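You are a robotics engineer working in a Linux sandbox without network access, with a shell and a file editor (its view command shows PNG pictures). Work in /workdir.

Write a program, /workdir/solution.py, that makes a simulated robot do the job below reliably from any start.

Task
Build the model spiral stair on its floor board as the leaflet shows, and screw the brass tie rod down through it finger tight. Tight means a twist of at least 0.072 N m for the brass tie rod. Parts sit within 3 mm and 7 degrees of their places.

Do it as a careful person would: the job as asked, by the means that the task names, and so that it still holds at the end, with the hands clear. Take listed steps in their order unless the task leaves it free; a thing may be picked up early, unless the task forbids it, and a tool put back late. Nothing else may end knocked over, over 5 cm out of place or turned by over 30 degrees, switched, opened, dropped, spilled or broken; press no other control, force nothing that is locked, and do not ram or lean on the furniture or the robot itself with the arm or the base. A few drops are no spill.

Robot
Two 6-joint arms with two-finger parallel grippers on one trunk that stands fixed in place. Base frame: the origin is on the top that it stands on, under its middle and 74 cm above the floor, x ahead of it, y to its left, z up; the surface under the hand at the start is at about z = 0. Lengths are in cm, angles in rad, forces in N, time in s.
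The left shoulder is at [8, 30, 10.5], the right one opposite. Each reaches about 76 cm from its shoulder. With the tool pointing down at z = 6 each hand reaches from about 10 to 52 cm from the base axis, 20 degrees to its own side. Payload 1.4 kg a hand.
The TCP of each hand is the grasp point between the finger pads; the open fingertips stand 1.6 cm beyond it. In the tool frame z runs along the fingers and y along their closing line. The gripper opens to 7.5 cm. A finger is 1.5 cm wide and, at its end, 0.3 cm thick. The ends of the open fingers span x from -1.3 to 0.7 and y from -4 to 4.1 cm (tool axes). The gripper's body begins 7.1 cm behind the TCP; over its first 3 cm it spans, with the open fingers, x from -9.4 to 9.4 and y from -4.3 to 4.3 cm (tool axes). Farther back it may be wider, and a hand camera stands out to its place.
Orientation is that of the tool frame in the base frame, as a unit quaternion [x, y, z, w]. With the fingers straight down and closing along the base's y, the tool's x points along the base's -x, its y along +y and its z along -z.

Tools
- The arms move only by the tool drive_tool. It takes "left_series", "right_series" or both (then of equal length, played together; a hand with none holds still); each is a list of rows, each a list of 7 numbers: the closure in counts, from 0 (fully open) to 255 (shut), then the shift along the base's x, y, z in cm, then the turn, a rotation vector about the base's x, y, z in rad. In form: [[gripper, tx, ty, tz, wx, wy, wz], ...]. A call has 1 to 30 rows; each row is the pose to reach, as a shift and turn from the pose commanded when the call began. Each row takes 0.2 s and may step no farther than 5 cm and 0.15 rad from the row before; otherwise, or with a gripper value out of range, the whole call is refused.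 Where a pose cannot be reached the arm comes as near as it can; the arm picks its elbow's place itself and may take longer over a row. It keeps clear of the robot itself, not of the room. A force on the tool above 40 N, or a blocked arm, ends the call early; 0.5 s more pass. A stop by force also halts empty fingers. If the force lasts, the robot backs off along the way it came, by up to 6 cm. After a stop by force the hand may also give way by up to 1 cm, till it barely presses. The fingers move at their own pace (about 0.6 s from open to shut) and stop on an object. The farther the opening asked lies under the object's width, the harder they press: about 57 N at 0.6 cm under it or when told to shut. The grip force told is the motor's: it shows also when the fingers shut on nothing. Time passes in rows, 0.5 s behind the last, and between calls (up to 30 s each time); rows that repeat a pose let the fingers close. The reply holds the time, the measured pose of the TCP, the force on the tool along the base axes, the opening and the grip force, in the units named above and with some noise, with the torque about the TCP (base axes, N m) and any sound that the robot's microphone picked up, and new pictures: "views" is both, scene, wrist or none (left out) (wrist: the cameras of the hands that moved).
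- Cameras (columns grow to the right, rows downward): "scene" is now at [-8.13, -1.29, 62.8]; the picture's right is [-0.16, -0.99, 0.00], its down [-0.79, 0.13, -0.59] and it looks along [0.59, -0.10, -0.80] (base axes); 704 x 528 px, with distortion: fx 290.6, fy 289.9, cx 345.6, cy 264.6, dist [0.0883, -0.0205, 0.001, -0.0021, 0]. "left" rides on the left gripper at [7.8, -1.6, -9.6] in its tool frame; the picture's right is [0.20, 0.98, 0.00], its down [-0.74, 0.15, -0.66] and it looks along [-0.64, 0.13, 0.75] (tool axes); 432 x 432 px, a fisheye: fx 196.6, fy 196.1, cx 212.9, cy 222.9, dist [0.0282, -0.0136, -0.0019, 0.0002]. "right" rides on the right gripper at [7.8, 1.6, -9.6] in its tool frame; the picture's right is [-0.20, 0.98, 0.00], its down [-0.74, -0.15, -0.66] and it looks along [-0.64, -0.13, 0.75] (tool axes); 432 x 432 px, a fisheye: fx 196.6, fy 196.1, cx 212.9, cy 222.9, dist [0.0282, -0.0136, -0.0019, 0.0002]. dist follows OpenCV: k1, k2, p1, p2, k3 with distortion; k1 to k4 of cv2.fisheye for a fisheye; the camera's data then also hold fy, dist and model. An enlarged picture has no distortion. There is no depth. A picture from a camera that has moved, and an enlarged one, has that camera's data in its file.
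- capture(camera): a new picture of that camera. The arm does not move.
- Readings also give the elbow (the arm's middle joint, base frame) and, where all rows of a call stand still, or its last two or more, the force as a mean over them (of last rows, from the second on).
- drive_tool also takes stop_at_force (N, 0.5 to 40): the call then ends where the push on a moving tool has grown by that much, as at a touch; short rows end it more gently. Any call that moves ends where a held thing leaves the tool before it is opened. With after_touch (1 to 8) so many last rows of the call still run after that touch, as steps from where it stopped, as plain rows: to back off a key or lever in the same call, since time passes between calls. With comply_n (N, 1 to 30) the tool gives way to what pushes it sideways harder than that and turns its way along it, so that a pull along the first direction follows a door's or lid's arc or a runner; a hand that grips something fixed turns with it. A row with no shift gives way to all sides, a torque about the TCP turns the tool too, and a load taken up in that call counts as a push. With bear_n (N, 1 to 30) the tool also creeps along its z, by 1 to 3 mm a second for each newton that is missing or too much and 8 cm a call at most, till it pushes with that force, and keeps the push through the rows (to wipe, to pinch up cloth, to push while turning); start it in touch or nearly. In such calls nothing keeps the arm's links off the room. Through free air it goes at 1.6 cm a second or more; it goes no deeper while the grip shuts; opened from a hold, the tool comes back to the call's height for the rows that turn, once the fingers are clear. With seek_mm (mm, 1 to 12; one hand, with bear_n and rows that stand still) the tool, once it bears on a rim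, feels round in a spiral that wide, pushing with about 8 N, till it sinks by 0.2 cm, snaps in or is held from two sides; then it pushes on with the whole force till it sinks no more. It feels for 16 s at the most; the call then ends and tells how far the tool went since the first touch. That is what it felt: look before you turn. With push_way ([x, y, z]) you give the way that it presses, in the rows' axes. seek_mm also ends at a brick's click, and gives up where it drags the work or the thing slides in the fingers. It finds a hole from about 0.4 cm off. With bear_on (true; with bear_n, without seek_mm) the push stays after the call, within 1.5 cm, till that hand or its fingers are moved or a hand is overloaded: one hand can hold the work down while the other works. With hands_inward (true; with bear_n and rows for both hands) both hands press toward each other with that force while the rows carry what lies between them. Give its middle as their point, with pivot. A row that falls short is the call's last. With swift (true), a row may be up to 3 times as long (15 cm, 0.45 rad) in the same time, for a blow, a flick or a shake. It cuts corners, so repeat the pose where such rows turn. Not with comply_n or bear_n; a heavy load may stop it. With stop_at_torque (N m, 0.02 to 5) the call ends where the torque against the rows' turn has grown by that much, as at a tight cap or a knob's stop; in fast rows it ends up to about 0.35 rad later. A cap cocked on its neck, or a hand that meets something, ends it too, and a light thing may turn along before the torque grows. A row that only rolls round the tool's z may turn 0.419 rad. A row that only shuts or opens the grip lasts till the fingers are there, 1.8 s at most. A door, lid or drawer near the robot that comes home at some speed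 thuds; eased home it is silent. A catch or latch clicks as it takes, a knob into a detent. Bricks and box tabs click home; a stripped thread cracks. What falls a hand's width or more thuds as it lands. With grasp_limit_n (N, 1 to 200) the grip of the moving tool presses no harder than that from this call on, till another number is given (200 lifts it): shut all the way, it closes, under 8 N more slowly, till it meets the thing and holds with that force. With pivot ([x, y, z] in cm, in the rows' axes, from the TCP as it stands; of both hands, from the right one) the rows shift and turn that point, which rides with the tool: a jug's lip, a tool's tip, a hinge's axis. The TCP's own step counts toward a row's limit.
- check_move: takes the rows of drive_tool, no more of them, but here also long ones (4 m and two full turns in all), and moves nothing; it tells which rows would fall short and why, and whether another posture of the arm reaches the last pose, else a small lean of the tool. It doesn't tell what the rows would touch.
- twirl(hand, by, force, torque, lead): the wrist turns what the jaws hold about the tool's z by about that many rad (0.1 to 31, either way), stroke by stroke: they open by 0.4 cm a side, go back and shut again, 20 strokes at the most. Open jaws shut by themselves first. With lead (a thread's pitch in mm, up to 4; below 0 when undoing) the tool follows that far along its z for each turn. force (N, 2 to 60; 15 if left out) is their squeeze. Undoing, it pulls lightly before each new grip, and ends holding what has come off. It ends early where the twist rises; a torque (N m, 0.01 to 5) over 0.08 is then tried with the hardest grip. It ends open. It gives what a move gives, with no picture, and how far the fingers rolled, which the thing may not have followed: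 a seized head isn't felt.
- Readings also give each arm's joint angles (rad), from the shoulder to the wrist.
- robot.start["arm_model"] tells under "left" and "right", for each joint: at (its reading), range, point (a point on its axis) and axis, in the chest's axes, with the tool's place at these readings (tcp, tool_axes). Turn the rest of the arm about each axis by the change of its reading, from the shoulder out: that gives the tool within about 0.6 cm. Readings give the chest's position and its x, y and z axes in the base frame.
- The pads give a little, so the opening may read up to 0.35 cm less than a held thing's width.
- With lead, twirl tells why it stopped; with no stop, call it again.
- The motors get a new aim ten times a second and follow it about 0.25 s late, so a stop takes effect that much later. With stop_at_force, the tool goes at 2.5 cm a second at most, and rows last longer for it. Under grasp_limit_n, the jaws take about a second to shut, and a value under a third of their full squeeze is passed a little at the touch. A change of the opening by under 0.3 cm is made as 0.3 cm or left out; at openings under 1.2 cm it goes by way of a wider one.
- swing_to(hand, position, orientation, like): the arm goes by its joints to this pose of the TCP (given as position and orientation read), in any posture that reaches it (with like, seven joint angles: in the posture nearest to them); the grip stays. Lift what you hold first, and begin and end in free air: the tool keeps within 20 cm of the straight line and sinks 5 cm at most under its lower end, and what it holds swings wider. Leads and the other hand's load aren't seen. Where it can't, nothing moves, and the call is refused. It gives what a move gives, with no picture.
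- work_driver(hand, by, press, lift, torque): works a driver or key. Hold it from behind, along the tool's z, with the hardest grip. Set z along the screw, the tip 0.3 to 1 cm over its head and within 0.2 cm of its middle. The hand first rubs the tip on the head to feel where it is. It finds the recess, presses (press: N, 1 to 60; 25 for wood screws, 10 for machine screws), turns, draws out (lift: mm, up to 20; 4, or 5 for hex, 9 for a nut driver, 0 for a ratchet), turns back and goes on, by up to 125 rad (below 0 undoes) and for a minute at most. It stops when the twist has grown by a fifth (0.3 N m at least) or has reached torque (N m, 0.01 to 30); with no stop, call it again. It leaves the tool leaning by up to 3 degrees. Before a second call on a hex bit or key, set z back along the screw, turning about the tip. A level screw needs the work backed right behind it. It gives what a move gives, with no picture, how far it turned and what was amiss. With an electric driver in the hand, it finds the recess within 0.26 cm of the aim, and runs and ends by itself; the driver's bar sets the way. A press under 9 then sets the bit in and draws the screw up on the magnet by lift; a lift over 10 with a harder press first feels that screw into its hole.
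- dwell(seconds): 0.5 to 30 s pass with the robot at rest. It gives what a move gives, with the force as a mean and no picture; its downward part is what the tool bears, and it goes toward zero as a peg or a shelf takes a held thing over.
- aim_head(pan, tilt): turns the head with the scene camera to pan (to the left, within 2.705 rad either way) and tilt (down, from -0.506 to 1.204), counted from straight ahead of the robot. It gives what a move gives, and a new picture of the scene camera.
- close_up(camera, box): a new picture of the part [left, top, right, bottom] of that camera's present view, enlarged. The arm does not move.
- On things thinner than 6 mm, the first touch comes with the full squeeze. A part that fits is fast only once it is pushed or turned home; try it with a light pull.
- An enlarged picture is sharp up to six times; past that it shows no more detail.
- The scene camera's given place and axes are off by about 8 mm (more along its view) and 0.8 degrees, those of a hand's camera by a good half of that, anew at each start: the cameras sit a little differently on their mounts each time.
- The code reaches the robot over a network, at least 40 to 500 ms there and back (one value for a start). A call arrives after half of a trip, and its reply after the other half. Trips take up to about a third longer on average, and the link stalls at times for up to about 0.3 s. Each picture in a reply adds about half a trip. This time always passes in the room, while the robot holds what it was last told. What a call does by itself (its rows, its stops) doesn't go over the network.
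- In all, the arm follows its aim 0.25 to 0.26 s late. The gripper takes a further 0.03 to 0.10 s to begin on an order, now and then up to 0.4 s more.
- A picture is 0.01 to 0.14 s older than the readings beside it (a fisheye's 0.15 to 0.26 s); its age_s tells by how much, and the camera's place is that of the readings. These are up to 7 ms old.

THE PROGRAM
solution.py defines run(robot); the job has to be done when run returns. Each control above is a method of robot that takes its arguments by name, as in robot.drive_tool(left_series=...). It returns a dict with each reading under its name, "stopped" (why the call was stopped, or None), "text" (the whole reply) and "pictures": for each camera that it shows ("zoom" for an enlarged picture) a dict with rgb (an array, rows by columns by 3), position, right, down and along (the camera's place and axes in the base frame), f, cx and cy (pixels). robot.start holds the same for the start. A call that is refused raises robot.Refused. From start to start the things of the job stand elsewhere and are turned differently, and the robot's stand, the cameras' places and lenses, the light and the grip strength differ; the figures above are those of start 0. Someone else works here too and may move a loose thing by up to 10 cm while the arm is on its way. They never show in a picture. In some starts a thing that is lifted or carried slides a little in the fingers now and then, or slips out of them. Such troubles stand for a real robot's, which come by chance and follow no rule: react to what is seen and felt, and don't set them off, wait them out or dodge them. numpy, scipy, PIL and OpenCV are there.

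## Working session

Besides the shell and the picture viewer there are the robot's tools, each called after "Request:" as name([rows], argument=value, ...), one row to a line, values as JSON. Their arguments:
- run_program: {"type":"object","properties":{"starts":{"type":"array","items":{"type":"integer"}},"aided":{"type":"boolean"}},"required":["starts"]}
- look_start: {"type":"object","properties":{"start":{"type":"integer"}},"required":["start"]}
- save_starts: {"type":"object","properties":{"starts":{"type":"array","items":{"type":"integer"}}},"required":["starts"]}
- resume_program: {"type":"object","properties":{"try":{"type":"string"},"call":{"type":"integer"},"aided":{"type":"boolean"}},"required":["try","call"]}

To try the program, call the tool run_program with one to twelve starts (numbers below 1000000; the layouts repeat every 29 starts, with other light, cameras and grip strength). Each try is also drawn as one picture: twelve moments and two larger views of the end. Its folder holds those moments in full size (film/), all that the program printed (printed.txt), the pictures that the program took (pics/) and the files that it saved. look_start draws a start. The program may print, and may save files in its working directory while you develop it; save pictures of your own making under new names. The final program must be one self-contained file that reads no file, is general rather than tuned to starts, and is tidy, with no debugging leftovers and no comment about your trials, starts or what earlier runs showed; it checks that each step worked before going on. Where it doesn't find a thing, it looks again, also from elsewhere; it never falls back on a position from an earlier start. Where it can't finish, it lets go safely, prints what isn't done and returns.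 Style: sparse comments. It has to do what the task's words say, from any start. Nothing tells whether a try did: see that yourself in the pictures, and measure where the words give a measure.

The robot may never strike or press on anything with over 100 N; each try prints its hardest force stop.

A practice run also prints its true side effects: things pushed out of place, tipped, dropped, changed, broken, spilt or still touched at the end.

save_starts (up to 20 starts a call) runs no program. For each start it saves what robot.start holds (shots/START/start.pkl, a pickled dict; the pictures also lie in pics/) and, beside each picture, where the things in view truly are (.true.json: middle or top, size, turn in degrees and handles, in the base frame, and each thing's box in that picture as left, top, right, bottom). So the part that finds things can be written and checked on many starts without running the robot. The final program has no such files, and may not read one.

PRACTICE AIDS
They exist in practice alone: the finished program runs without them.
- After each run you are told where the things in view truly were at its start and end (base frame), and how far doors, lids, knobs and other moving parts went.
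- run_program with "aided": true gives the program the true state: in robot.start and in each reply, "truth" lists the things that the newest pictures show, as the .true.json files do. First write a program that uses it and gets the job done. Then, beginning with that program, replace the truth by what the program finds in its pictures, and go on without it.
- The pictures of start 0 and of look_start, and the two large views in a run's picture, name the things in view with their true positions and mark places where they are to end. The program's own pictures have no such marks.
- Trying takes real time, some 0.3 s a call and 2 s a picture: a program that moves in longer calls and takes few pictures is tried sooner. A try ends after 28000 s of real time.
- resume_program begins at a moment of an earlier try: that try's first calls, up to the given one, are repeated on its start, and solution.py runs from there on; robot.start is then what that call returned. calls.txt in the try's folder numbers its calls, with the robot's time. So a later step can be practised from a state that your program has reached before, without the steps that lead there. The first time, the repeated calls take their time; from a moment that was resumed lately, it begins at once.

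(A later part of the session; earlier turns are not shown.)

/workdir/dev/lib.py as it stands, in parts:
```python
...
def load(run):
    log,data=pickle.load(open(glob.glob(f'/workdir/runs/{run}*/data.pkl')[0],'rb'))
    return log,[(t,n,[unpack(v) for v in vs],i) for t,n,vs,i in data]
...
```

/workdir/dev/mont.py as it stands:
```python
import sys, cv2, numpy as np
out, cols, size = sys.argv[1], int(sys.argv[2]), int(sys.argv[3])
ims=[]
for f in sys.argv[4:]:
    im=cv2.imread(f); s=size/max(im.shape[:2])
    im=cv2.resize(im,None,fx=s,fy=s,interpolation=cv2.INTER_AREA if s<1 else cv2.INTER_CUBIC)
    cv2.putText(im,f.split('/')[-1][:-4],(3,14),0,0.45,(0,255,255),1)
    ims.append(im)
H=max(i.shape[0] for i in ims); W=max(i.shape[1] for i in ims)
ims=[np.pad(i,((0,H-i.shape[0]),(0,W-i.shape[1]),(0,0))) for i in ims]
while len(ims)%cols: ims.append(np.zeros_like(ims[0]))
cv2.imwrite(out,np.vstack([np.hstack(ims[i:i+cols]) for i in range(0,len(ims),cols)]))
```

Request:
resume_program(try="011_start0", call=573, aided=true)

```text
start 0: the program ran to its end; ended at 1107 s after 96 calls; force stops 0; side effects: none; picture: runs/014_start0/film.png
truly, at the start (base frame, cm): stair floor board middle [32.5, -8.0, 3.2], turned -90.0 degrees; stair tread middle [44.3, 15.2, 3.3], turned -130.0 degrees; stair tread middle [15.7, -24.9, 3.3], turned -155.0 degrees; stair tread middle [34.1, 8.7, 3.3], turned 165.0 degrees; stair tread middle [23.8, 8.8, 3.3], turned 57.0 degrees; stair tread middle [17.0, 18.1, 3.3], turned -55.0 degrees; stair tread middle [42.8, -29.6, 3.3], turned 51.0 degrees; stair tread middle [17.2, -9.2, 3.3], turned -127.0 degrees; stair tread middle [26.7, -26.8, 3.3], turned 8.0 degrees; stair tread middle [33.4, 23.6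, 3.3], turned -114.0 degrees; stair landing middle [47.1, -1.9, 3.4], turned -101.0 degrees; brass tie rod middle [25.4, 19.1, 9.6], turned 90.0 degrees; fire log pack middle [35.0, 35.0, 0.9], turned -82.0 degrees; brick panel pack middle [24.5, 35.0, 0.8], turned -10.0 degrees; brown card box right lid wing middle [32.5, 45.9, 0.2], turned to 0.0 degrees (shut 90.0, open 0.0); brown card box right back ear middle [23.8, 44.8, 0.2], turned to 0.0 degrees (shut 90.0, open 0.0)
truly, at the end (base frame, cm): stair floor board middle [32.5, -8.0, 3.2], turned -90.0 degrees; stair tread middle [29.9, -7.1, 6.5], turned 150.0 degrees; stair tread middle [31.4, -11.9, 12.1], turned -89.0 degrees; stair tread middle [29.5, -10.2, 9.0], turned -150.0 degrees; stair tread middle [33.3, -10.1, 17.2], turned -1.0 degrees; stair tread middle [30.3, -11.3, 10.5], turned -119.0 degrees; stair tread middle [32.7, -9.0, 18.8], turned 30.0 degrees; stair tread middle [29.3, -8.6, 7.7], turned 180.0 degrees; stair tread middle [33.1, -11.1, 15.5], turned -30.0 degrees; stair tread middle [32.4, -11.8, 13.7], turned -59.0 degrees; stair landing middle [29.8, -7.3, 20.2], turned 62.0 degrees; brass tie rod middle [31.4, -9.2, 11.6], turned 106.0 degrees; brown card box back wall middle [23.8, 55.0, 0.2], turned to -0.0 degrees (shut 90.0, open 0.0); brown card box middle [14.8, 55.0, 0.2], turned -90.0 degrees; brown card box right back ear middle [23.8, 44.8, 0.2], turned to 0.0 degrees (shut 90.0, open 0.0); brown card box lid middle [32.3, 55.0, 0.2], turned to -0.0 degrees (shut 90.0, open 0.0)
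truly, parts that move: brown card box right lid wing turns from 90 (shut) to 0 (open) degrees: 0 at the start, 0 to 0 on the way, 0 at the end; brown card box right back ear turns from 90 (shut) to 0 (open) degrees: 0 at the start, 0 to 0 on the way, 0 at the end; brown card box back wall turns from 90 (shut) to 0 (open) degrees: -0 at the start, -0 to -0 on the way, -0 at the end; brown card box lid turns from 90 (shut) to 0 (open) degrees: -0 at the start, -0 to -0 on the way, -0 at the end
ERR Halted('the knob is not to be seen')
real 314.0945963859558 stack 10
```

```bash
cd /workdir; ls runs/014_start0 | tr '\n' ' '; grep -v -E "detect|pulse|settle" runs/014_start0/log.txt
```

```text
calls.txt d0004_sightrod.jpg d0005_watch.jpg d0006_watch.jpg d0009_sightrod.jpg d0010_far.jpg d0010_watch.jpg d0017_sightrod.jpg d0018_far.jpg d0018_watch.jpg d0025_sightrod.jpg d0026_far.jpg d0026_watch.jpg d0033_sightrod.jpg d0034_far.jpg d0034_watch.jpg d0041_sightrod.jpg d0042_far.jpg d0042_watch.jpg d0048_sightrod.jpg d0049_far.jpg d0049_watch.jpg d0056_sightrod.jpg d0057_far.jpg d0057_watch.jpg d0063_sightrod.jpg d0067_watch.jpg d0071_watch.jpg d0075_watch.jpg d0079_watch.jpg d0083_watch.jpg d0087_watch.jpg d0091_watch.jpg d0096_knob.jpg data.pkl film film.png log.txt pics printed.txt solution.py [4 0s] sight rod [-0.57 -0.9   1.84  3.6   0.34  1.64] mouth [ 0.01  0.02 18.1 ] knob [-0.36 -0.04  0.76] 0.925 0.939 innov [-1.59 -6.72 -2.24 -0.91 -0.75 -0.04] F [ 0.2  0.  -0.4]
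[5 0s]    watch [31.95 -7.5  16.59 59.52  0.14 -1.19] 0.883 798
[6 0s]    watch [31.96 -7.5  16.58 59.51  0.13 -1.19] 0.875 794
[9 0s] sight rod [-0.55 -0.87  1.84  5.2   0.29  1.72] mouth [ 0.01  0.02 18.11] knob [-0.36 -0.05  0.76] 0.925 0.936 innov [-0.14 -0.14 -0.16 -0.15  0.04 -0.03] F [ 0.2  0.  -0.4]
[10 0s]    watch [31.97 -7.5  16.57 59.51  0.12 -1.19] 0.88 796
[10 0s]    second sight [-0.87 -0.82  2.2 ] 0.985 False
[10 0s]    tip [-0.56 -0.89  1.87] miss 0.625
[17 998s] sight rod [-0.28 -0.28  1.19  6.85 -0.68  0.38] mouth [ 0.    0.   18.09] knob [-0.32 -0.02  0.79] 0.927 0.939 innov [ 0.69 -1.35 -0.02  0.47 -0.18 -0.04] F [ 1.4 -0.7  3. ]
[18 998s]    watch [31.97 -7.5  16.57 59.5   0.11 -1.19] 0.87 772
[18 998s]    second sight [-0.48 -0.3   1.35] 0.964 False
[18 998s]    tip [-0.33 -0.33  1.19] miss 0.185
[25 1008s] sight rod [-0.49 -0.4   0.31  9.5   1.44  3.19] mouth [-0.    0.01 18.09] knob [-0.39 -0.02  0.8 ] 0.91 0.95 innov [-0.8   1.09 -0.32 -0.04 -0.03  0.08] F [0.6 0.5 0.9]
[26 1008s]    watch [31.97 -7.5  16.57 59.5   0.09 -1.2 ] 0.873 766
[26 1008s]    second sight [-0.28 -0.35  1.03] 0.423 False
[26 1008s]    tip [-0.49 -0.4   0.31] miss 0.563
[33 1019s] sight rod [-0.12 -0.01  0.89 10.92  0.05  2.31] mouth [ 0.    0.   18.09] knob [-0.34 -0.04  0.77] 0.904 0.967 innov [ 0.66 -0.63  0.27 -0.25  0.18  0.03] F [ 0.7 -0.6  1. ]
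[34 1019s]    watch [31.97 -7.5  16.57 59.5   0.09 -1.19] 0.879 784
[34 1019s]    second sight [-0.1  -0.19  1.18] 0.359 False
[34 1019s]    tip [-0.12 -0.01  0.89] miss 0.124
[41 1029s] sight rod [-0.05  0.04  0.44  9.72  0.94  2.62] mouth [ 0.   -0.01 18.09] knob [-0.36 -0.02  0.77] 0.905 0.952 innov [ 0.43 -0.47  0.09 -0.17  0.01 -0.24] F [-0.2 -1.4 -1.4]
[42 1029s]    watch [31.97 -7.5  16.57 59.5   0.11 -1.19] 0.878 781
[42 1029s]    second sight [-0.17  0.42  0.85] 0.992 False
[42 1029s]    tip [0.2  0.35 0.46] miss 0.497
[48 1038s] sight rod [-0.22 -0.01  0.93  4.97  0.94  0.44] mouth [ 0.02  0.   18.1 ] knob [-0.33 -0.01  0.79] 0.935 0.946 innov [-0.49  0.43  0.23  0.16  0.01  0.16] F [-1.4 -0.7 -1.7]
[49 1038s]    watch [31.97 -7.5  16.57 59.5   0.08 -1.19] 0.862 761
[49 1038s]    second sight [-0.63  0.05  1.42] 0.955 False
[49 1038s]    tip [-0.22 -0.03  0.98] miss 0.098
[56 1049s] sight rod [-0.11 -0.09  0.47  3.94  1.88  1.16] mouth [ 0.01  0.03 18.11] knob [-0.36 -0.03  0.78] 0.932 0.903 innov [-0.16 -0.16 -0.22 -0.08  0.04 -0.2 ] F [-0.5 -0.3 -0.9]
[57 1049s]    watch [31.97 -7.5  16.57 59.5   0.07 -1.19] 0.861 762
[57 1049s]    second sight [-0.33 -0.01  0.78] 0.978 False
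[57 1049s]    tip [-0.08 -0.06  0.5 ] miss 0.027
[58 1054s]       lower 0.5 [ 0.   15.15  0.    0.    0.    0.  ] got [-0.04 16.13  0.3  -0.39  0.09  0.1 ]
[59 1056s]       lower 0.5 [ 0.   15.09  0.    0.    0.    0.  ] got [ 0.16 11.98 -0.26 -0.02 -0.75  0.13]
[60 1058s]       lower 0.181 [0.   5.44 0.   0.   0.   0.  ] got [ 1.27  8.85 -1.44  1.17  1.05  0.04]
[63 1058s] sight rod [-0.29 -0.33 -0.65  4.27  3.73  3.14] mouth [ 0.01  0.02 18.11] knob [-0.38 -0.04  0.78] 0.889 0.898 innov [-0.83 -0.61 -0.05  0.43 -1.17 -0.13] F [-1.4 -0.8 -3.7]
[67 1063s]    watch [31.98 -7.56 16.57 60.11  0.17 -1.18] 0.845 745
[67 1063s] thread 17.427 17.191 lean [ 0.24 -0.6  -0.   -0.02  0.03  0.  ] steer [0. 0. 0. 0. 0. 0.] slip [-0.01  0.01 -0.09] 0.927 F [2.6 0.2 3.9]
[71 1068s]    watch [31.97 -7.53 16.56 59.62 -0.01 -0.45] 0.85 753
[71 1068s] thread 15.691 15.595 lean [ 0.09 -0.13 -0.   -0.74 -0.15  0.  ] steer [-0.17  0.42  0.    0.    0.    0.  ] slip [-0.   -0.01 -0.04] 0.861 F [1.8 0.5 1.1]
[75 1073s]    watch [32.02 -7.53 16.56 60.04  0.46 -0.16] 0.81 723
[75 1073s] thread 13.095 13.089 lean [ 0.66 -0.05 -0.   -1.04  0.32  0.  ] steer [-0.23  0.51  0.    0.    0.    0.  ] slip [-0.02 -0.01 -0.05] 0.858 F [ 0.3  0.1 -1.7]
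[79 1079s]    watch [31.98 -7.53 16.55 59.84  0.02 -0.62] 0.838 746
[79 1079s] thread 10.589 10.587 lean [ 0.15 -0.12 -0.   -0.57 -0.11  0.  ] steer [-0.69  0.54  0.    0.52 -0.16  0.  ] slip [-0.02  0.04 -0.05] 0.894 F [-0.7 -0.1  0.2]
[83 1084s]    watch [31.99 -7.52 16.54 59.81  0.04 -1.06] 0.857 716
[83 1084s] thread 8.087 8.153 lean [ 0.26 -0.14 -0.   -0.13 -0.09  0.  ] steer [-0.79  0.63  0.    0.8  -0.1   0.  ] slip [ 0.   -0.01 -0.04] 0.855 F [-1.1 -0.5 -0.4]
[87 1089s]    watch [32.   -7.5  16.54 59.81  0.1  -0.98] 0.868 727
[87 1089s] thread 5.587 5.754 lean [ 0.38  0.03 -0.   -0.21 -0.04  0.  ] steer [-0.97  0.72  0.    0.87 -0.06  0.  ] slip [ 0.02 -0.01 -0.05] 0.897 F [-1.8 -0.7 -0.8]
[91 1094s]    watch [32.02 -7.45 16.53 59.71  0.33 -0.29] 0.879 712
[91 1094s] thread 3.8 3.893 lean [ 0.66  0.7  -0.   -0.9   0.2   0.  ] steer [-1.24  0.7   0.    0.98 -0.04  0.  ] slip [-0.   -0.   -0.08] 0.896 F [-0.3 -0.3  0.5]
[93 1101s] turn plan -2.975 right 0.45 [90.  0.]
[93 1101s] route right 2 [[29.0, -10.0, 26.0], [30.0, -9.0, 25.0]]
[96 1105s] sight knob [-0.    0.   20.19] gap 2.098 in hand [-0.72  0.25  4.07] 0.269 0.214 innov [ 1.91 -2.95 -3.83  2.99 -0.3  -0.1 ]
[96 1105s] Traceback (most recent call last):
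  File "solution.py", line 1908, in run
    b.sight_knob(arm, 1.5)
    ~~~~~~~~~~~~^^^^^^^^^^
  File "solution.py", line 1824, in sight_knob
    raise Halted('the knob is not to be seen')
<run_path>.Halted: the knob is not to be seen
```

```bash
cd /workdir/runs/014_start0; ls film; tail -8 calls.txt; python3 - <<'E'
import pickle, numpy as np
log,data=pickle.load(open('data.pkl','rb'))
for n,a,r in log[-9:]:
    print(n, len(a.get('right_series',[])), r.get('t'), r.get('right_position'), r.get('right_contact_force'), r.get('right_finger_gap'), r.get('stopped'), '|', r['text'][-150:].replace('\n',' ') if n=='drive_tool' else '')
E
python3 /workdir/dev/mont.py /tmp/w/m.png 2 900 d0091_watch.jpg d0096_knob.jpg
```

```text
00_981s.png
01_981s.png
02_983s.png
03_983s.png
04_983s.png
05_1036s.png
06_1036s.png
07_1091s.png
08_1091s.png
09_1091s.png
10_1107s.png
11_1107s.png
662 1094.9 s capture
663 1095.5 s close_up
664 1096.5 s close_up
665 1098.2 s drive_tool
666 1100.6 s drive_tool
667 1105.0 s drive_tool
668 1105.4 s capture
669 1106.2 s close_up
drive_tool 9 1094.5 [32.92, -8.23, 20.13] [-0.3, -0.3, 0.5] 1.48 None | of: [2.443, -1.745] chest position: [-0.01, -0.01, 10.49] chest axes: [[1.0, 0.0, 0.0], [0.0, 1.0, 0.0], [0.0, 0.0, 1.0]] head pan, tilt: [0.0, 1.002]
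capture 0 None None None None None | 
close_up 0 None None None None None | 
close_up 0 None None None None None | 
drive_tool 2 1098.2 [32.91, -8.23, 20.11] [0.3, -0.9, 0.4] 3.29 None | of: [2.443, -1.745] chest position: [-0.01, -0.01, 10.49] chest axes: [[1.0, 0.0, 0.0], [0.0, 1.0, 0.0], [0.0, 0.0, 1.0]] head pan, tilt: [0.0, 1.002]
drive_tool 7 1100.6 [30.89, -10.98, 22.24] [-2.9, -0.2, -2.0] 3.29 None | of: [2.443, -1.745] chest position: [-0.01, -0.01, 10.49] chest axes: [[1.0, 0.0, 0.0], [0.0, 1.0, 0.0], [0.0, 0.0, 1.0]] head pan, tilt: [0.0, 1.002]
drive_tool 17 1105.0 [31.87, -9.09, 24.29] [-0.2, -1.1, 0.3] 3.29 None |  of: [2.269, -1.92] chest position: [-0.01, -0.01, 10.49] chest axes: [[1.0, 0.0, 0.0], [0.0, 1.0, 0.0], [0.0, 0.0, 1.0]] head pan, tilt: [0.0, 1.002]
capture 0 None None None None None | 
close_up 0 None None None None None | 
```

View /tmp/w/m.png

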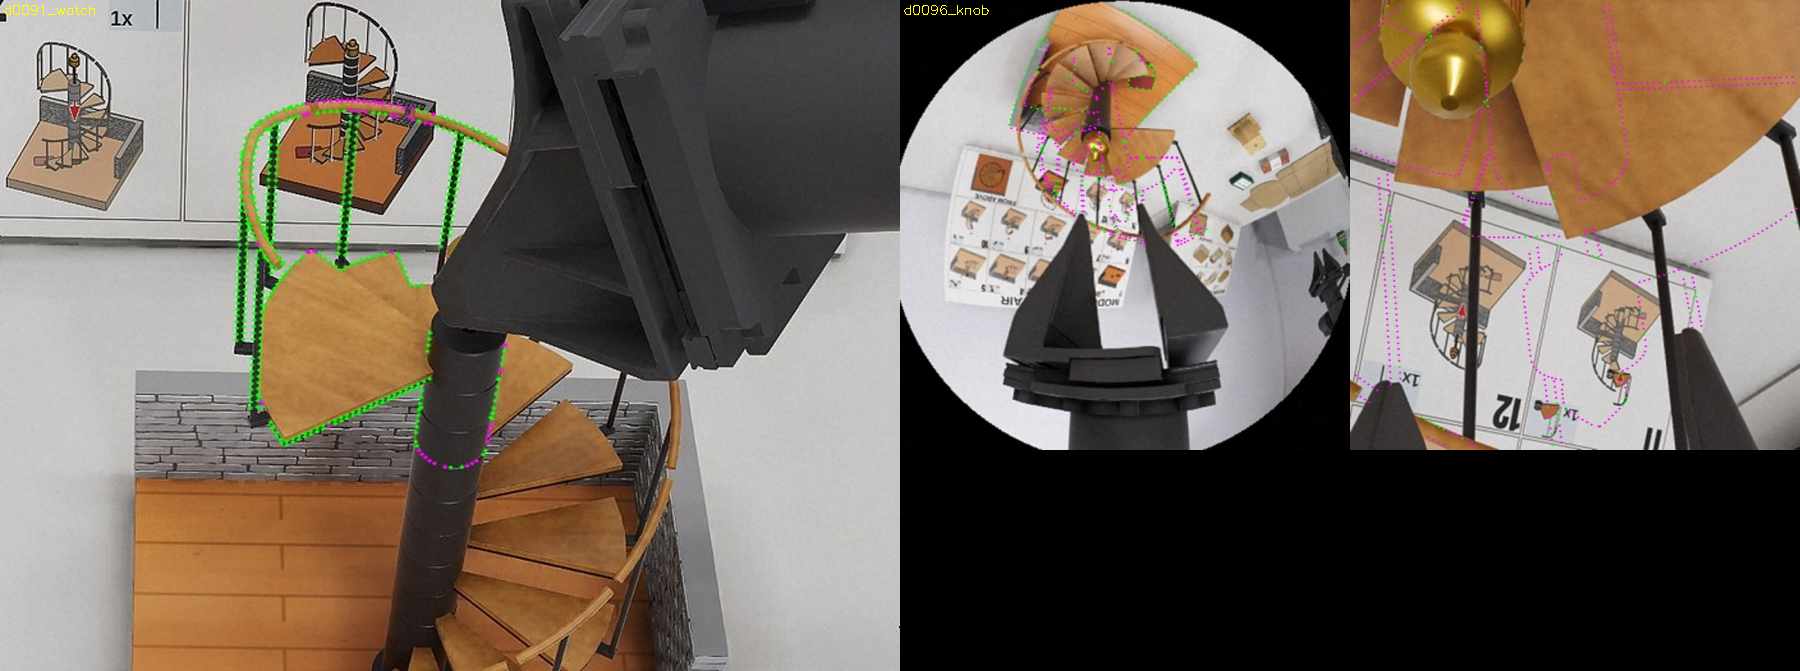

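```bash
cd /workdir; cat > solution.py <<'E'
import pickle, numpy as np
def run(robot):
    log,_=pickle.load(open('/workdir/runs/014_start0/data.pkl','rb'))
    calls=[a for n,a,r in log if n=='drive_tool'][-3:]
    def look():
        robot.close_up(camera='scene', box=[325,172,442,260]); robot.capture(camera='right')
    look()
    robot.drive_tool(**calls[0]); look()
    robot.dwell(seconds=3); look()
    rows=np.array(calls[1]['right_series']); print(rows.round(2))
    robot.drive_tool(**calls[1]); look()
    robot.drive_tool(**calls[2]); look()
E
```

```text
(no output)
```

Request:
resume_program(try="014_start0", call=664)

```text
start 0: the program ran to its end; ended at 1115 s after 14 calls; force stops 0; side effects: none; picture: runs/015_start0/film.png
truly, at the start (base frame, cm): stair floor board middle [32.5, -8.0, 3.2], turned -90.0 degrees; stair tread middle [44.3, 15.2, 3.3], turned -130.0 degrees; stair tread middle [15.7, -24.9, 3.3], turned -155.0 degrees; stair tread middle [34.1, 8.7, 3.3], turned 165.0 degrees; stair tread middle [23.8, 8.8, 3.3], turned 57.0 degrees; stair tread middle [17.0, 18.1, 3.3], turned -55.0 degrees; stair tread middle [42.8, -29.6, 3.3], turned 51.0 degrees; stair tread middle [17.2, -9.2, 3.3], turned -127.0 degrees; stair tread middle [26.7, -26.8, 3.3], turned 8.0 degrees; stair tread middle [33.4, 23.6, 3.3], turned -114.0 degrees; stair landing middle [47.1, -1.9, 3.4], turned -101.0 degrees; brass tie rod middle [25.4, 19.1, 9.6], turned 90.0 degrees; fire log pack middle [35.0, 35.0, 0.9], turned -82.0 degrees; brick panel pack middle [24.5, 35.0, 0.8], turned -10.0 degrees; brown card box right lid wing middle [32.5, 45.9, 0.2], turned to 0.0 degrees (shut 90.0, open 0.0); brown card box right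 back ear middle [23.8, 44.8, 0.2], turned to 0.0 degrees (shut 90.0, open 0.0)
truly, at the end (base frame, cm): stair floor board middle [32.5, -8.0, 3.2], turned -90.0 degrees; stair tread middle [30.2, -6.7, 6.5], turned 150.0 degrees; stair tread middle [32.5, -10.5, 12.4], turned -90.0 degrees; stair tread middle [30.2, -9.2, 9.5], turned -150.0 degrees; stair tread middle [35.1, -7.9, 16.9], turned 1.0 degrees; stair tread middle [31.2, -10.2, 10.9], turned -120.0 degrees; stair tread middle [34.7, -6.6, 18.4], turned 32.0 degrees; stair tread middle [29.9, -8.0, 8.0], turned 180.0 degrees; stair tread middle [34.7, -9.3, 15.4], turned -30.0 degrees; stair tread middle [33.8, -10.2, 13.9], turned -60.0 degrees; stair landing middle [32.0, -4.8, 20.0], turned 64.0 degrees; brass tie rod middle [32.5, -8.0, 11.7], turned 105.0 degrees; brown card box back wall middle [23.8, 55.0, 0.2], turned to -0.0 degrees (shut 90.0, open 0.0); brown card box middle [14.8, 55.0, 0.2], turned -90.0 degrees; brown card box right back ear middle [23.8, 44.8, 0.2], turned to 0.0 degrees (shut 90.0, open 0.0); brown card box lid middle [32.3, 55.0, 0.2], turned to -0.0 degrees (shut 90.0, open 0.0)
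truly, parts that move: brown card box right lid wing turns from 90 (shut) to 0 (open) degrees: 0 at the start, 0 to 0 on the way, 0 at the end; brown card box right back ear turns from 90 (shut) to 0 (open) degrees: 0 at the start, 0 to 0 on the way, 0 at the end; brown card box back wall turns from 90 (shut) to 0 (open) degrees: -0 at the start, -0 to -0 on the way, -0 at the end; brown card box lid turns from 90 (shut) to 0 (open) degrees: -0 at the start, -0 to -0 on the way, -0 at the end
[[ 1.43e+02 -3.90e-01 -7.00e-01  1.47e+00  1.00e-02 -3.00e-02  1.00e-02]
 [ 1.43e+02 -1.02e+00 -1.67e+00  2.15e+00  1.00e-02 -3.00e-02  1.00e-02]
 [ 1.43e+02 -1.65e+00 -2.64e+00  2.82e+00  1.00e-02 -3.00e-02  1.00e-02]
 [ 1.43e+02 -1.96e+00 -3.12e+00  3.16e+00  1.00e-02 -3.00e-02  1.00e-02]
 [ 1.43e+02 -1.96e+00 -3.12e+00  3.16e+00  1.00e-02 -3.00e-02  1.00e-02]
 [ 1.43e+02 -1.96e+00 -3.12e+00  3.16e+00  1.00e-02 -3.00e-02  1.00e-02]
 [ 1.43e+02 -1.79e+00 -2.90e+00  2.08e+00 -0.00e+00 -0.00e+00  0.00e+00]]
```

```bash
cd /workdir/runs/015_start0; ls pics/*.png; python3 /workdir/dev/mont.py /tmp/w/m.png 5 400 $(ls pics/*zoom.png | tail -5) $(ls pics/*right.png | tail -5)
```

```text
pics/724_zoom.png
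pics/725_zoom.png
pics/726_right.png
pics/728_zoom.png
pics/729_right.png
pics/731_zoom.png
pics/732_right.png
pics/734_zoom.png
pics/735_right.png
pics/737_zoom.png
pics/738_right.png
```

View /tmp/w/m.png

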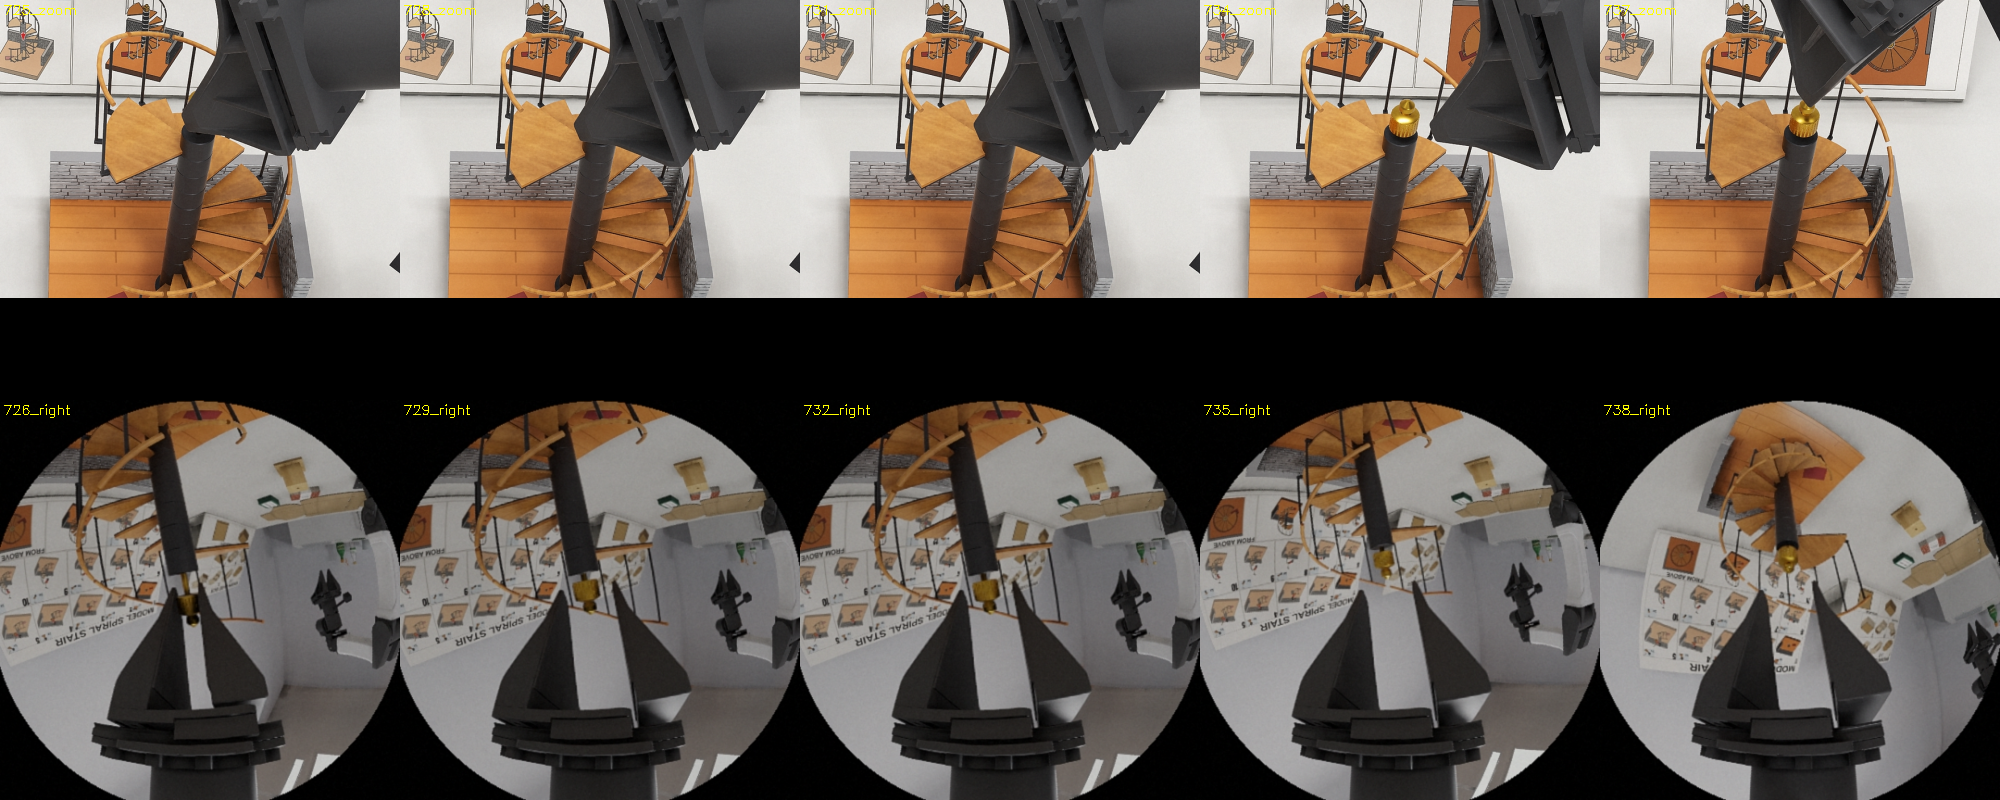

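```bash
cd /workdir; cat build.sh; wc -l src/*; cat src/a_geom.py src/d_arm.py
```

```text
#!/bin/bash
# usage: build.sh [experiment file]
cd /workdir/src
cat a_geom.py b_vis.py c_models.py c_search.py d_arm.py $(ls e_*.py f_*.py 2>/dev/null) z_dbg.py $1 > ../solution.py
python3 -m py_compile ../solution.py
   105 src/a_geom.py
   262 src/b_vis.py
   115 src/c_models.py
   107 src/c_search.py
   273 src/d_arm.py
   141 src/e_plan.py
   194 src/f_1world.py
   109 src/f_2moves.py
   262 src/f_3stack.py
   259 src/f_4rod.py
    80 src/x_exp4.py
    21 src/x_exp5.py
    15 src/x_exp6.py
    40 src/x_exp7.py
    25 src/x_exp8.py
    27 src/x_exp9.py
    63 src/z_dbg.py
  2098 total
"""Builds the model spiral stair on its floor board and screws the tie rod down finger tight."""
import copy
import functools
import itertools
import math

import cv2
import numpy as np
from scipy.optimize import linear_sum_assignment
from scipy.sparse.csgraph import dijkstra
from scipy.spatial import ConvexHull
from scipy.spatial.distance import cdist
from scipy.spatial.transform import Rotation

UP = np.array([0, 0, 1.0])


class Stuck(Exception):
    """The job cannot go on."""


# ---------------------------------------------------------------- poses

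def unit(v):
    return v / np.linalg.norm(v, axis=-1, keepdims=True)


def wrap(a):
    return (a + np.pi) % (2 * np.pi) - np.pi


def rot(v):
    return cv2.Rodrigues(np.array(v, float))[0]


def rotvec(R):
    return Rotation.from_matrix(R).as_rotvec()


def about(axis, angle):
    """Turns about a coordinate axis, for one angle or an array of them."""
    c, s = np.cos(angle), np.sin(angle)
    i, j = (axis + 1) % 3, (axis + 2) % 3
    R = np.zeros(np.shape(angle) + (3, 3))
    R[..., axis, axis], R[..., i, i], R[..., j, j], R[..., i, j], R[..., j, i] = 1, c, c, -s, s
    return R


def rz(angle):
    return about(2, angle)


def onto(a, b):
    """The least turn that takes direction a to direction b."""
    axis = np.cross(unit(a), unit(b))
    size = np.linalg.norm(axis)
    return rot(axis / max(size, 1e-12) * math.atan2(size, unit(a) @ unit(b)))


def ortho(R):
    u, _, vt = np.linalg.svd(R)
    return u @ vt


def pose(R=None, p=None):
    T = np.eye(4)
    if R is not None:
        T[:3, :3] = R
    if p is not None:
        T[:3, 3] = p
    return T


def inv(T):
    return pose(T[:3, :3].T, -T[:3, :3].T @ T[:3, 3])


def apply(T, points):
    return np.asarray(points, float) @ T[:3, :3].T + T[:3, 3]


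def nudge(T, d):
    return pose(rot(d[3:]) @ T[:3, :3], T[:3, 3] + d[:3])


def raised(T, height):
    return pose(T[:3, :3], T[:3, 3] + height * UP)


def between(A, B):
    """Shift and turn that take pose A to pose B."""
    return np.r_[B[:3, 3] - A[:3, 3], rotvec(B[:3, :3] @ A[:3, :3].T)]


def heading(T):
    return math.atan2(T[1, 0] - T[0, 1], T[0, 0] + T[1, 1])


def slant(T):
    return math.acos(min(1.0, T[2, 2]))


def tool_axes(yaw, tilt):
    """Fingers down and closing level, their tips swung out by tilt towards yaw."""
    return rz(yaw) @ about(1, -np.asarray(tilt)) @ np.diag([-1, 1, -1.0])
# ---------------------------------------------------------------- the arms

OPEN = 3.3


class Chain:
    """Closed-form kinematics of one arm, for single poses or arrays of them."""
    USED = [0, 1, 3, 4, 5, 6]

    def __init__(self, model, chest):
        self.start = np.array(model['at'])[self.USED]
        self.lo, self.hi = np.array(model['range'])[self.USED].T
        points = np.array(model['point'])[self.USED] + chest
        axes = unit(np.array(model['axis'])[self.USED])
        tool = pose(ortho(np.array(model['tool_axes']).T), np.array(model['tcp']) + chest)
        for j in range(6):
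            R = rot(-axes[j] * self.start[j])
            back = pose(R, points[j] - R @ points[j])
            points[j:], axes[j:], tool = apply(back, points[j:]), axes[j:] @ R.T, back @ tool
        self.sign = round(axes[0, 2])
        self.base = points[0] * [1, 1, 0]
        self.shoulder = (points[1] - self.base) * [1, 0, 1]
        self.upper, self.fore = np.diff(points[1:4], axis=0) * [1, 0, 1]
        self.neck = (points[4] - points[3]) * UP
        self.zero = np.round(tool[:3, :3])
        self.offset = self.zero.T @ (tool[:3, 3] - points[3] - self.neck) * [1, 0, 1]

    def links(self, q):
        """Tool poses, and the places of shoulder, elbow, wrist pitch joint and wrist centre."""
        q = np.asarray(q, float)
        R = rz(self.sign * q[..., 0])
        joints = [self.base + R @ self.shoulder]
        for j, link in enumerate((self.upper, self.fore, self.neck)):
            R = R @ about(1, q[..., j + 1])
            joints.append(joints[-1] + R @ link)
        R = R @ about(0, self.sign * q[..., 4]) @ about(1, q[..., 5]) @ self.zero
        T = np.zeros(q.shape[:-1] + (4, 4))
        T[..., :3, :3], T[..., :3, 3], T[..., 3, 3] = R, joints[-1] + R @ self.offset, 1
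        return T, np.stack(joints, -2)

    def fk(self, q):
        return self.links(q)[0]

    def jacobian(self, q, held=np.eye(4)):
        T = self.fk(q + np.vstack([np.zeros(6), np.eye(6) * 1e-5])) @ held
        spin = T[1:, :3, :3] @ T[0, :3, :3].T
        return np.c_[T[1:, :3, 3] - T[0, :3, 3], spin[:, 2, 1], spin[:, 0, 2], spin[:, 1, 0]].T * 1e5

    def ik(self, T):
        """Elbow-up joint angles; NaN beyond the arm's length."""
        wrist = T[..., :3, 3] - T[..., :3, :3] @ self.offset - self.base
        swing = np.arctan2(wrist[..., 1], wrist[..., 0])
        M = rz(-swing) @ T[..., :3, :3] @ self.zero.T * self.sign
        pitch = np.arctan2(M[..., 0, 1], M[..., 2, 1]) % (2 * np.pi)
        x = np.hypot(wrist[..., 0], wrist[..., 1]) - self.shoulder[0] - self.neck[2] * np.sin(pitch)
        z = wrist[..., 2] - self.shoulder[2] - self.neck[2] * np.cos(pitch)
        a, b = np.linalg.norm(self.upper), np.linalg.norm(self.fore)
        with np.errstate(invalid='ignore'):
            bend = np.arccos((x * x + z * z - a * a - b * b) / (2 * a * b))
        lift = np.arctan2(x, z) - np.arctan2(b * np.sin(bend), a + b * np.cos(bend))
        elbow = bend - math.atan2(self.fore[0], self.fore[2])
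        return np.stack([self.sign * swing, lift, elbow, pitch - lift - elbow,
                         np.arccos(np.clip(M[..., 1, 1] * self.sign, -1, 1)),
                         np.arctan2(M[..., 1, 0], -M[..., 1, 2])], -1)

    def spare(self, q):
        """How far the joints are from their limits and from a stretched elbow."""
        room = np.minimum(q - self.lo, self.hi - q).min(-1)
        return np.nan_to_num(np.minimum(room, q[..., 2] - 0.45), nan=-1.0)


class Link:
    """The robot, with its latest readings."""

    def __init__(self, robot):
        self.robot, self.now = robot, robot.start
        self.white = {camera: table_colour(picture['rgb']) for camera, picture in robot.start['pictures'].items()}

    def call(self, name, **arguments):
        reply = getattr(self.robot, name)(**arguments)
        self.now = {**self.now, **reply}
        DBG.call(name, arguments, reply)  #D
        return reply

    def picture(self, camera, box=None):
        if box is None:
            picture = self.call('capture', camera=camera)['pictures'][camera]
        else:
            picture = self.call('close_up', camera=camera, box=[int(round(b)) for b in box])['pictures']['zoom']
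        return View(picture, self.white[camera])


class Halted(Exception):
    """A move ended early."""


class Arm:
    FRICTION = np.array([11, 17, 17, 14, 11, 11]) / 1000
    SCATTER = np.array([1.5, 2.5, 2.5, 1.7, 1.2, 1.2]) / 1000
    SUBSETS = np.array(list(itertools.product([0, 1], repeat=6)), float)

    def __init__(self, link, side):
        self.link, self.side = link, side
        self.chain = Chain(link.now['arm_model'][side], np.array(link.now['chest position']))
        self.aim = self.chain.start.copy()
        self.closure = 0
        self.slack = np.array([self.FRICTION, self.FRICTION])
        self.mount = np.eye(4)
        self.lean, self.offset = np.eye(3), np.zeros(3)
        self.camera = self.at_stair = None

    def read(self, name):
        return np.array(self.link.now[f'{self.side}_{name}'], float)

    @property
    def gap(self):
        return float(self.read('finger_gap'))

    @property
    def joints(self):
        """The coarse joint readings, sharpened by the finer reading of the tool's pose."""
        q = self.read('joint angles')[Chain.USED]
        told = pose(Rotation.from_quat(self.read('orientation')).as_matrix(), self.read('position'))
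        weight = np.array([100, 100, 100, 1200, 1200, 1200.0])
        J = self.chain.jacobian(q) * weight[:, None]
        return q + np.linalg.solve(J.T @ J + 1500 ** 2 * np.eye(6), J.T @ (between(self.chain.fk(q), told) * weight))

    def links(self, q):
        """As the chain gives them, but with the lean and offset that the camera has shown."""
        T, joints = self.chain.links(q)
        T = T @ pose(self.lean)
        T[..., :3, 3] += self.offset
        return T, joints + self.offset

    @property
    def tool(self):
        return self.links(self.joints)[0]

    def solve(self, T):
        T = T @ pose(self.lean.T)
        T[..., :3, 3] -= self.offset
        return self.chain.ik(T)

    def anchor(self, seen, known):
        """Corrects lean and offset so that a pose seen in the tool's frame falls on its known pose."""
        true, told = known @ inv(seen), self.chain.fk(self.joints)
        self.lean, self.offset = told[:3, :3].T @ true[:3, :3], true[:3, 3] - told[:3, 3]

    def body(self):
        return gripper_model(round(self.gap, 1)), np.eye(4)

    def send(self, qs, **options):
        for i in range(0, len(qs), 30):
            origin = self.chain.fk(self.aim)
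            part = np.clip(qs[i:i + 30], self.chain.lo + 0.004, self.chain.hi - 0.004)
            rows = [[int(self.closure)] + between(origin, T).tolist() for T in self.chain.fk(part)]
            reply = self.link.call('drive_tool', **{self.side + '_series': rows}, **options)
            self.aim = part[-1]
            if reply.get('stopped'):
                self.aim = self.joints
                raise Halted(reply['stopped'])

    def follow(self, qs, **options):
        """Leads each joint along the path by its friction, then lets the command rest on the path's end."""
        qs = np.array(qs)
        before = self.joints
        way, lead = np.zeros(6), []
        for step, whole in zip(np.diff(np.vstack([before, qs]), axis=0), qs - before):
            way = np.where(np.abs(step) > 1e-3 / len(qs), np.sign(step), way)
            lead.append(way * np.where(way > 0, self.slack[0], self.slack[1]))
        rows = qs + lead
        self.send(np.vstack([rows, rows[-1], rows[-1], qs[-1]]), **options)
        return way

    def path(self, corners, speed):
        """Rows through these joint angles, eased in and out."""
        corners = np.array(corners)
        dense = np.vstack([np.linspace(a, b, 12)[:-1] for a, b in zip(corners, corners[1:])] + [corners[-1]])
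        T = self.chain.fk(dense)
        turn = np.linalg.norm(np.diff(T[:, :3, :3], axis=0), axis=(1, 2)) / math.sqrt(2)
        shift = np.linalg.norm(np.diff(T[:, :3, 3], axis=0), axis=1)
        length = np.r_[0, np.cumsum(np.maximum(shift / speed, turn / min(0.1, 0.04 * speed)) + 1e-9)]
        count = int(math.ceil(length[-1] + min(2.0, length[-1])))
        pace = np.minimum(np.minimum(np.arange(1, count + 1), np.arange(count, 0, -1)), 3.0)
        at = np.cumsum(pace) / pace.sum() * length[-1]
        return np.stack([np.interp(at, length, column) for column in dense.T], 1)

    def line(self, goal, speed=2.0):
        start = self.tool
        d = between(start, goal)
        qs = self.solve(np.array([nudge(start, d * s) for s in np.linspace(0, 1, 7)[1:]]))
        if self.chain.spare(qs).min() < -0.005:
            raise Halted('out of reach')
        self.follow(self.path(np.vstack([self.joints, qs]), speed))

    def travel(self, corners, speed=3.5):
        corners = [self.joints] + list(corners)
        self.follow(np.vstack([self.path(leg, speed) for leg in zip(corners, corners[1:])]))

    def settle(self, goal, held=np.eye(4), near=(0.05, 0.05, 0.08), angle=0.014, rounds=5):
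        """Creeps up on a pose of the tool, or of what it holds, with short pulses of as few joints as will do."""
        weight = 1 / np.r_[near, np.broadcast_to(angle, 3)]
        for _ in range(rounds):
            q = self.joints
            miss = between(self.tool @ held, goal) * weight
            DBG.say('    settle', miss / weight * [10, 10, 10, 57, 57, 57], level=2)  #D
            if np.abs(miss).max() < 1:
                return
            J = self.chain.jacobian(q, pose(self.lean) @ held) * weight[:, None]
            Js = J * self.SUBSETS[:, None]
            steps = np.linalg.solve(Js.transpose(0, 2, 1) @ Js + 400 * np.eye(6), (miss @ Js)[..., None])[..., 0]
            cost = np.square(miss - steps @ J.T).sum(1) + self.SUBSETS @ np.square(J * self.SCATTER).sum(0)
            step = steps[1 + cost[1:].argmin()]
            step[np.abs(step) < 1e-3] = 0
            self.pulse(q, step)

    def dip(self, held):
        """The joint step that lowers what is held by 1 cm with the shoulder alone, and the shift and turn it gives."""
        column = self.chain.jacobian(self.joints, pose(self.lean) @ held)[:, 1]
        return np.eye(6)[1] / -column[2], column / -column[2]

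    def lower(self, held, depth):
        """Lowers (or raises) by the shoulder alone: friction keeps the other joints, and so the line, steady."""
        q, step = self.joints, self.dip(held)[0] * depth
        self.follow([q + step * share for share in (0.5, 1)])
        DBG.say('      lower', depth, step * 1000, 'got', (self.joints - q) * 1000, level=2)  #D

    def pulse(self, q, step):
        way = self.follow([q + step])
        moved = (self.joints - q) * way
        DBG.say('      pulse', step * 1000, 'got', (self.joints - q) * 1000, 'slack', np.where(way > 0, self.slack[0], self.slack[1]) * np.abs(way) * 1000, level=2)  #D
        short = np.abs(step) - moved
        short = np.where(moved < 7e-4, np.maximum(short, 0.003), 0.6 * short)
        self.slack += np.array([way > 0, way < 0]) * np.clip(short, -0.006, 0.006)
        self.slack = np.clip(self.slack, 0.4 * self.FRICTION, 2 * self.FRICTION)

    def grip(self, gap, force=30):
        """Moves the fingers and waits till they are there, or hold something."""
        self.closure = int(np.clip(round(255 * (1 - gap / 7.5)), 0, 255))
        q = self.joints
        for _ in range(4):
            self.send([q] * 2, grasp_limit_n=force)
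            if abs(self.gap - gap) < 0.25 or gap < self.gap and self.read('gripper_force') > 0.6 * force:
                break

    def look(self, points=None, margin=1.15):
        """A picture of the hand camera in the tool's frame, enlarged to take in these points of that frame."""
        box = None
        if points is not None:
            uv = self.camera.project(points)
            middle = (uv.min(0) + uv.max(0)) / 2 - self.camera.c
            least = 36 * math.cos(min(np.linalg.norm(middle / self.camera.f), 0.95)) ** 2
            half = np.clip(np.ptp(uv, axis=0).max() * margin / 2, least, 130)
            while np.linalg.norm(np.abs(middle) + half) > 1.07 * self.camera.f[0]:
                middle *= 0.99
            middle = np.clip(middle + self.camera.c, half, self.camera.w - half)
            box = np.r_[middle - half, middle + half]
        view = self.link.picture(self.side, box)
        return view.moved(self.mount @ inv(self.chain.fk(self.joints)))

    def calibrate(self):
        """Finds where the camera really sits, from the fingers in its pictures."""
        self.camera = self.look()
        for gap, reach in ((None, 1.0), (OPEN, 0.2)):
            if gap is None:
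                views = [self.camera]
            else:
                self.grip(gap)
                views = [self.look(), self.look(block([-3, 0.4], [-gap / 2 - 0.5, gap / 2 + 0.5], [-2, 1.6]))]
            F, share, _ = fit(*self.body(), views, (), reach, None, (1, 1, 1, 0.004, 0.004, 0.004))
            DBG.say('mount', self.side, between(np.eye(4), F) * [1, 1, 1, 57, 57, 57], share)  #D
            if share > 0.5:
                self.mount, self.camera = inv(F) @ self.mount, self.camera.moved(inv(F))
```

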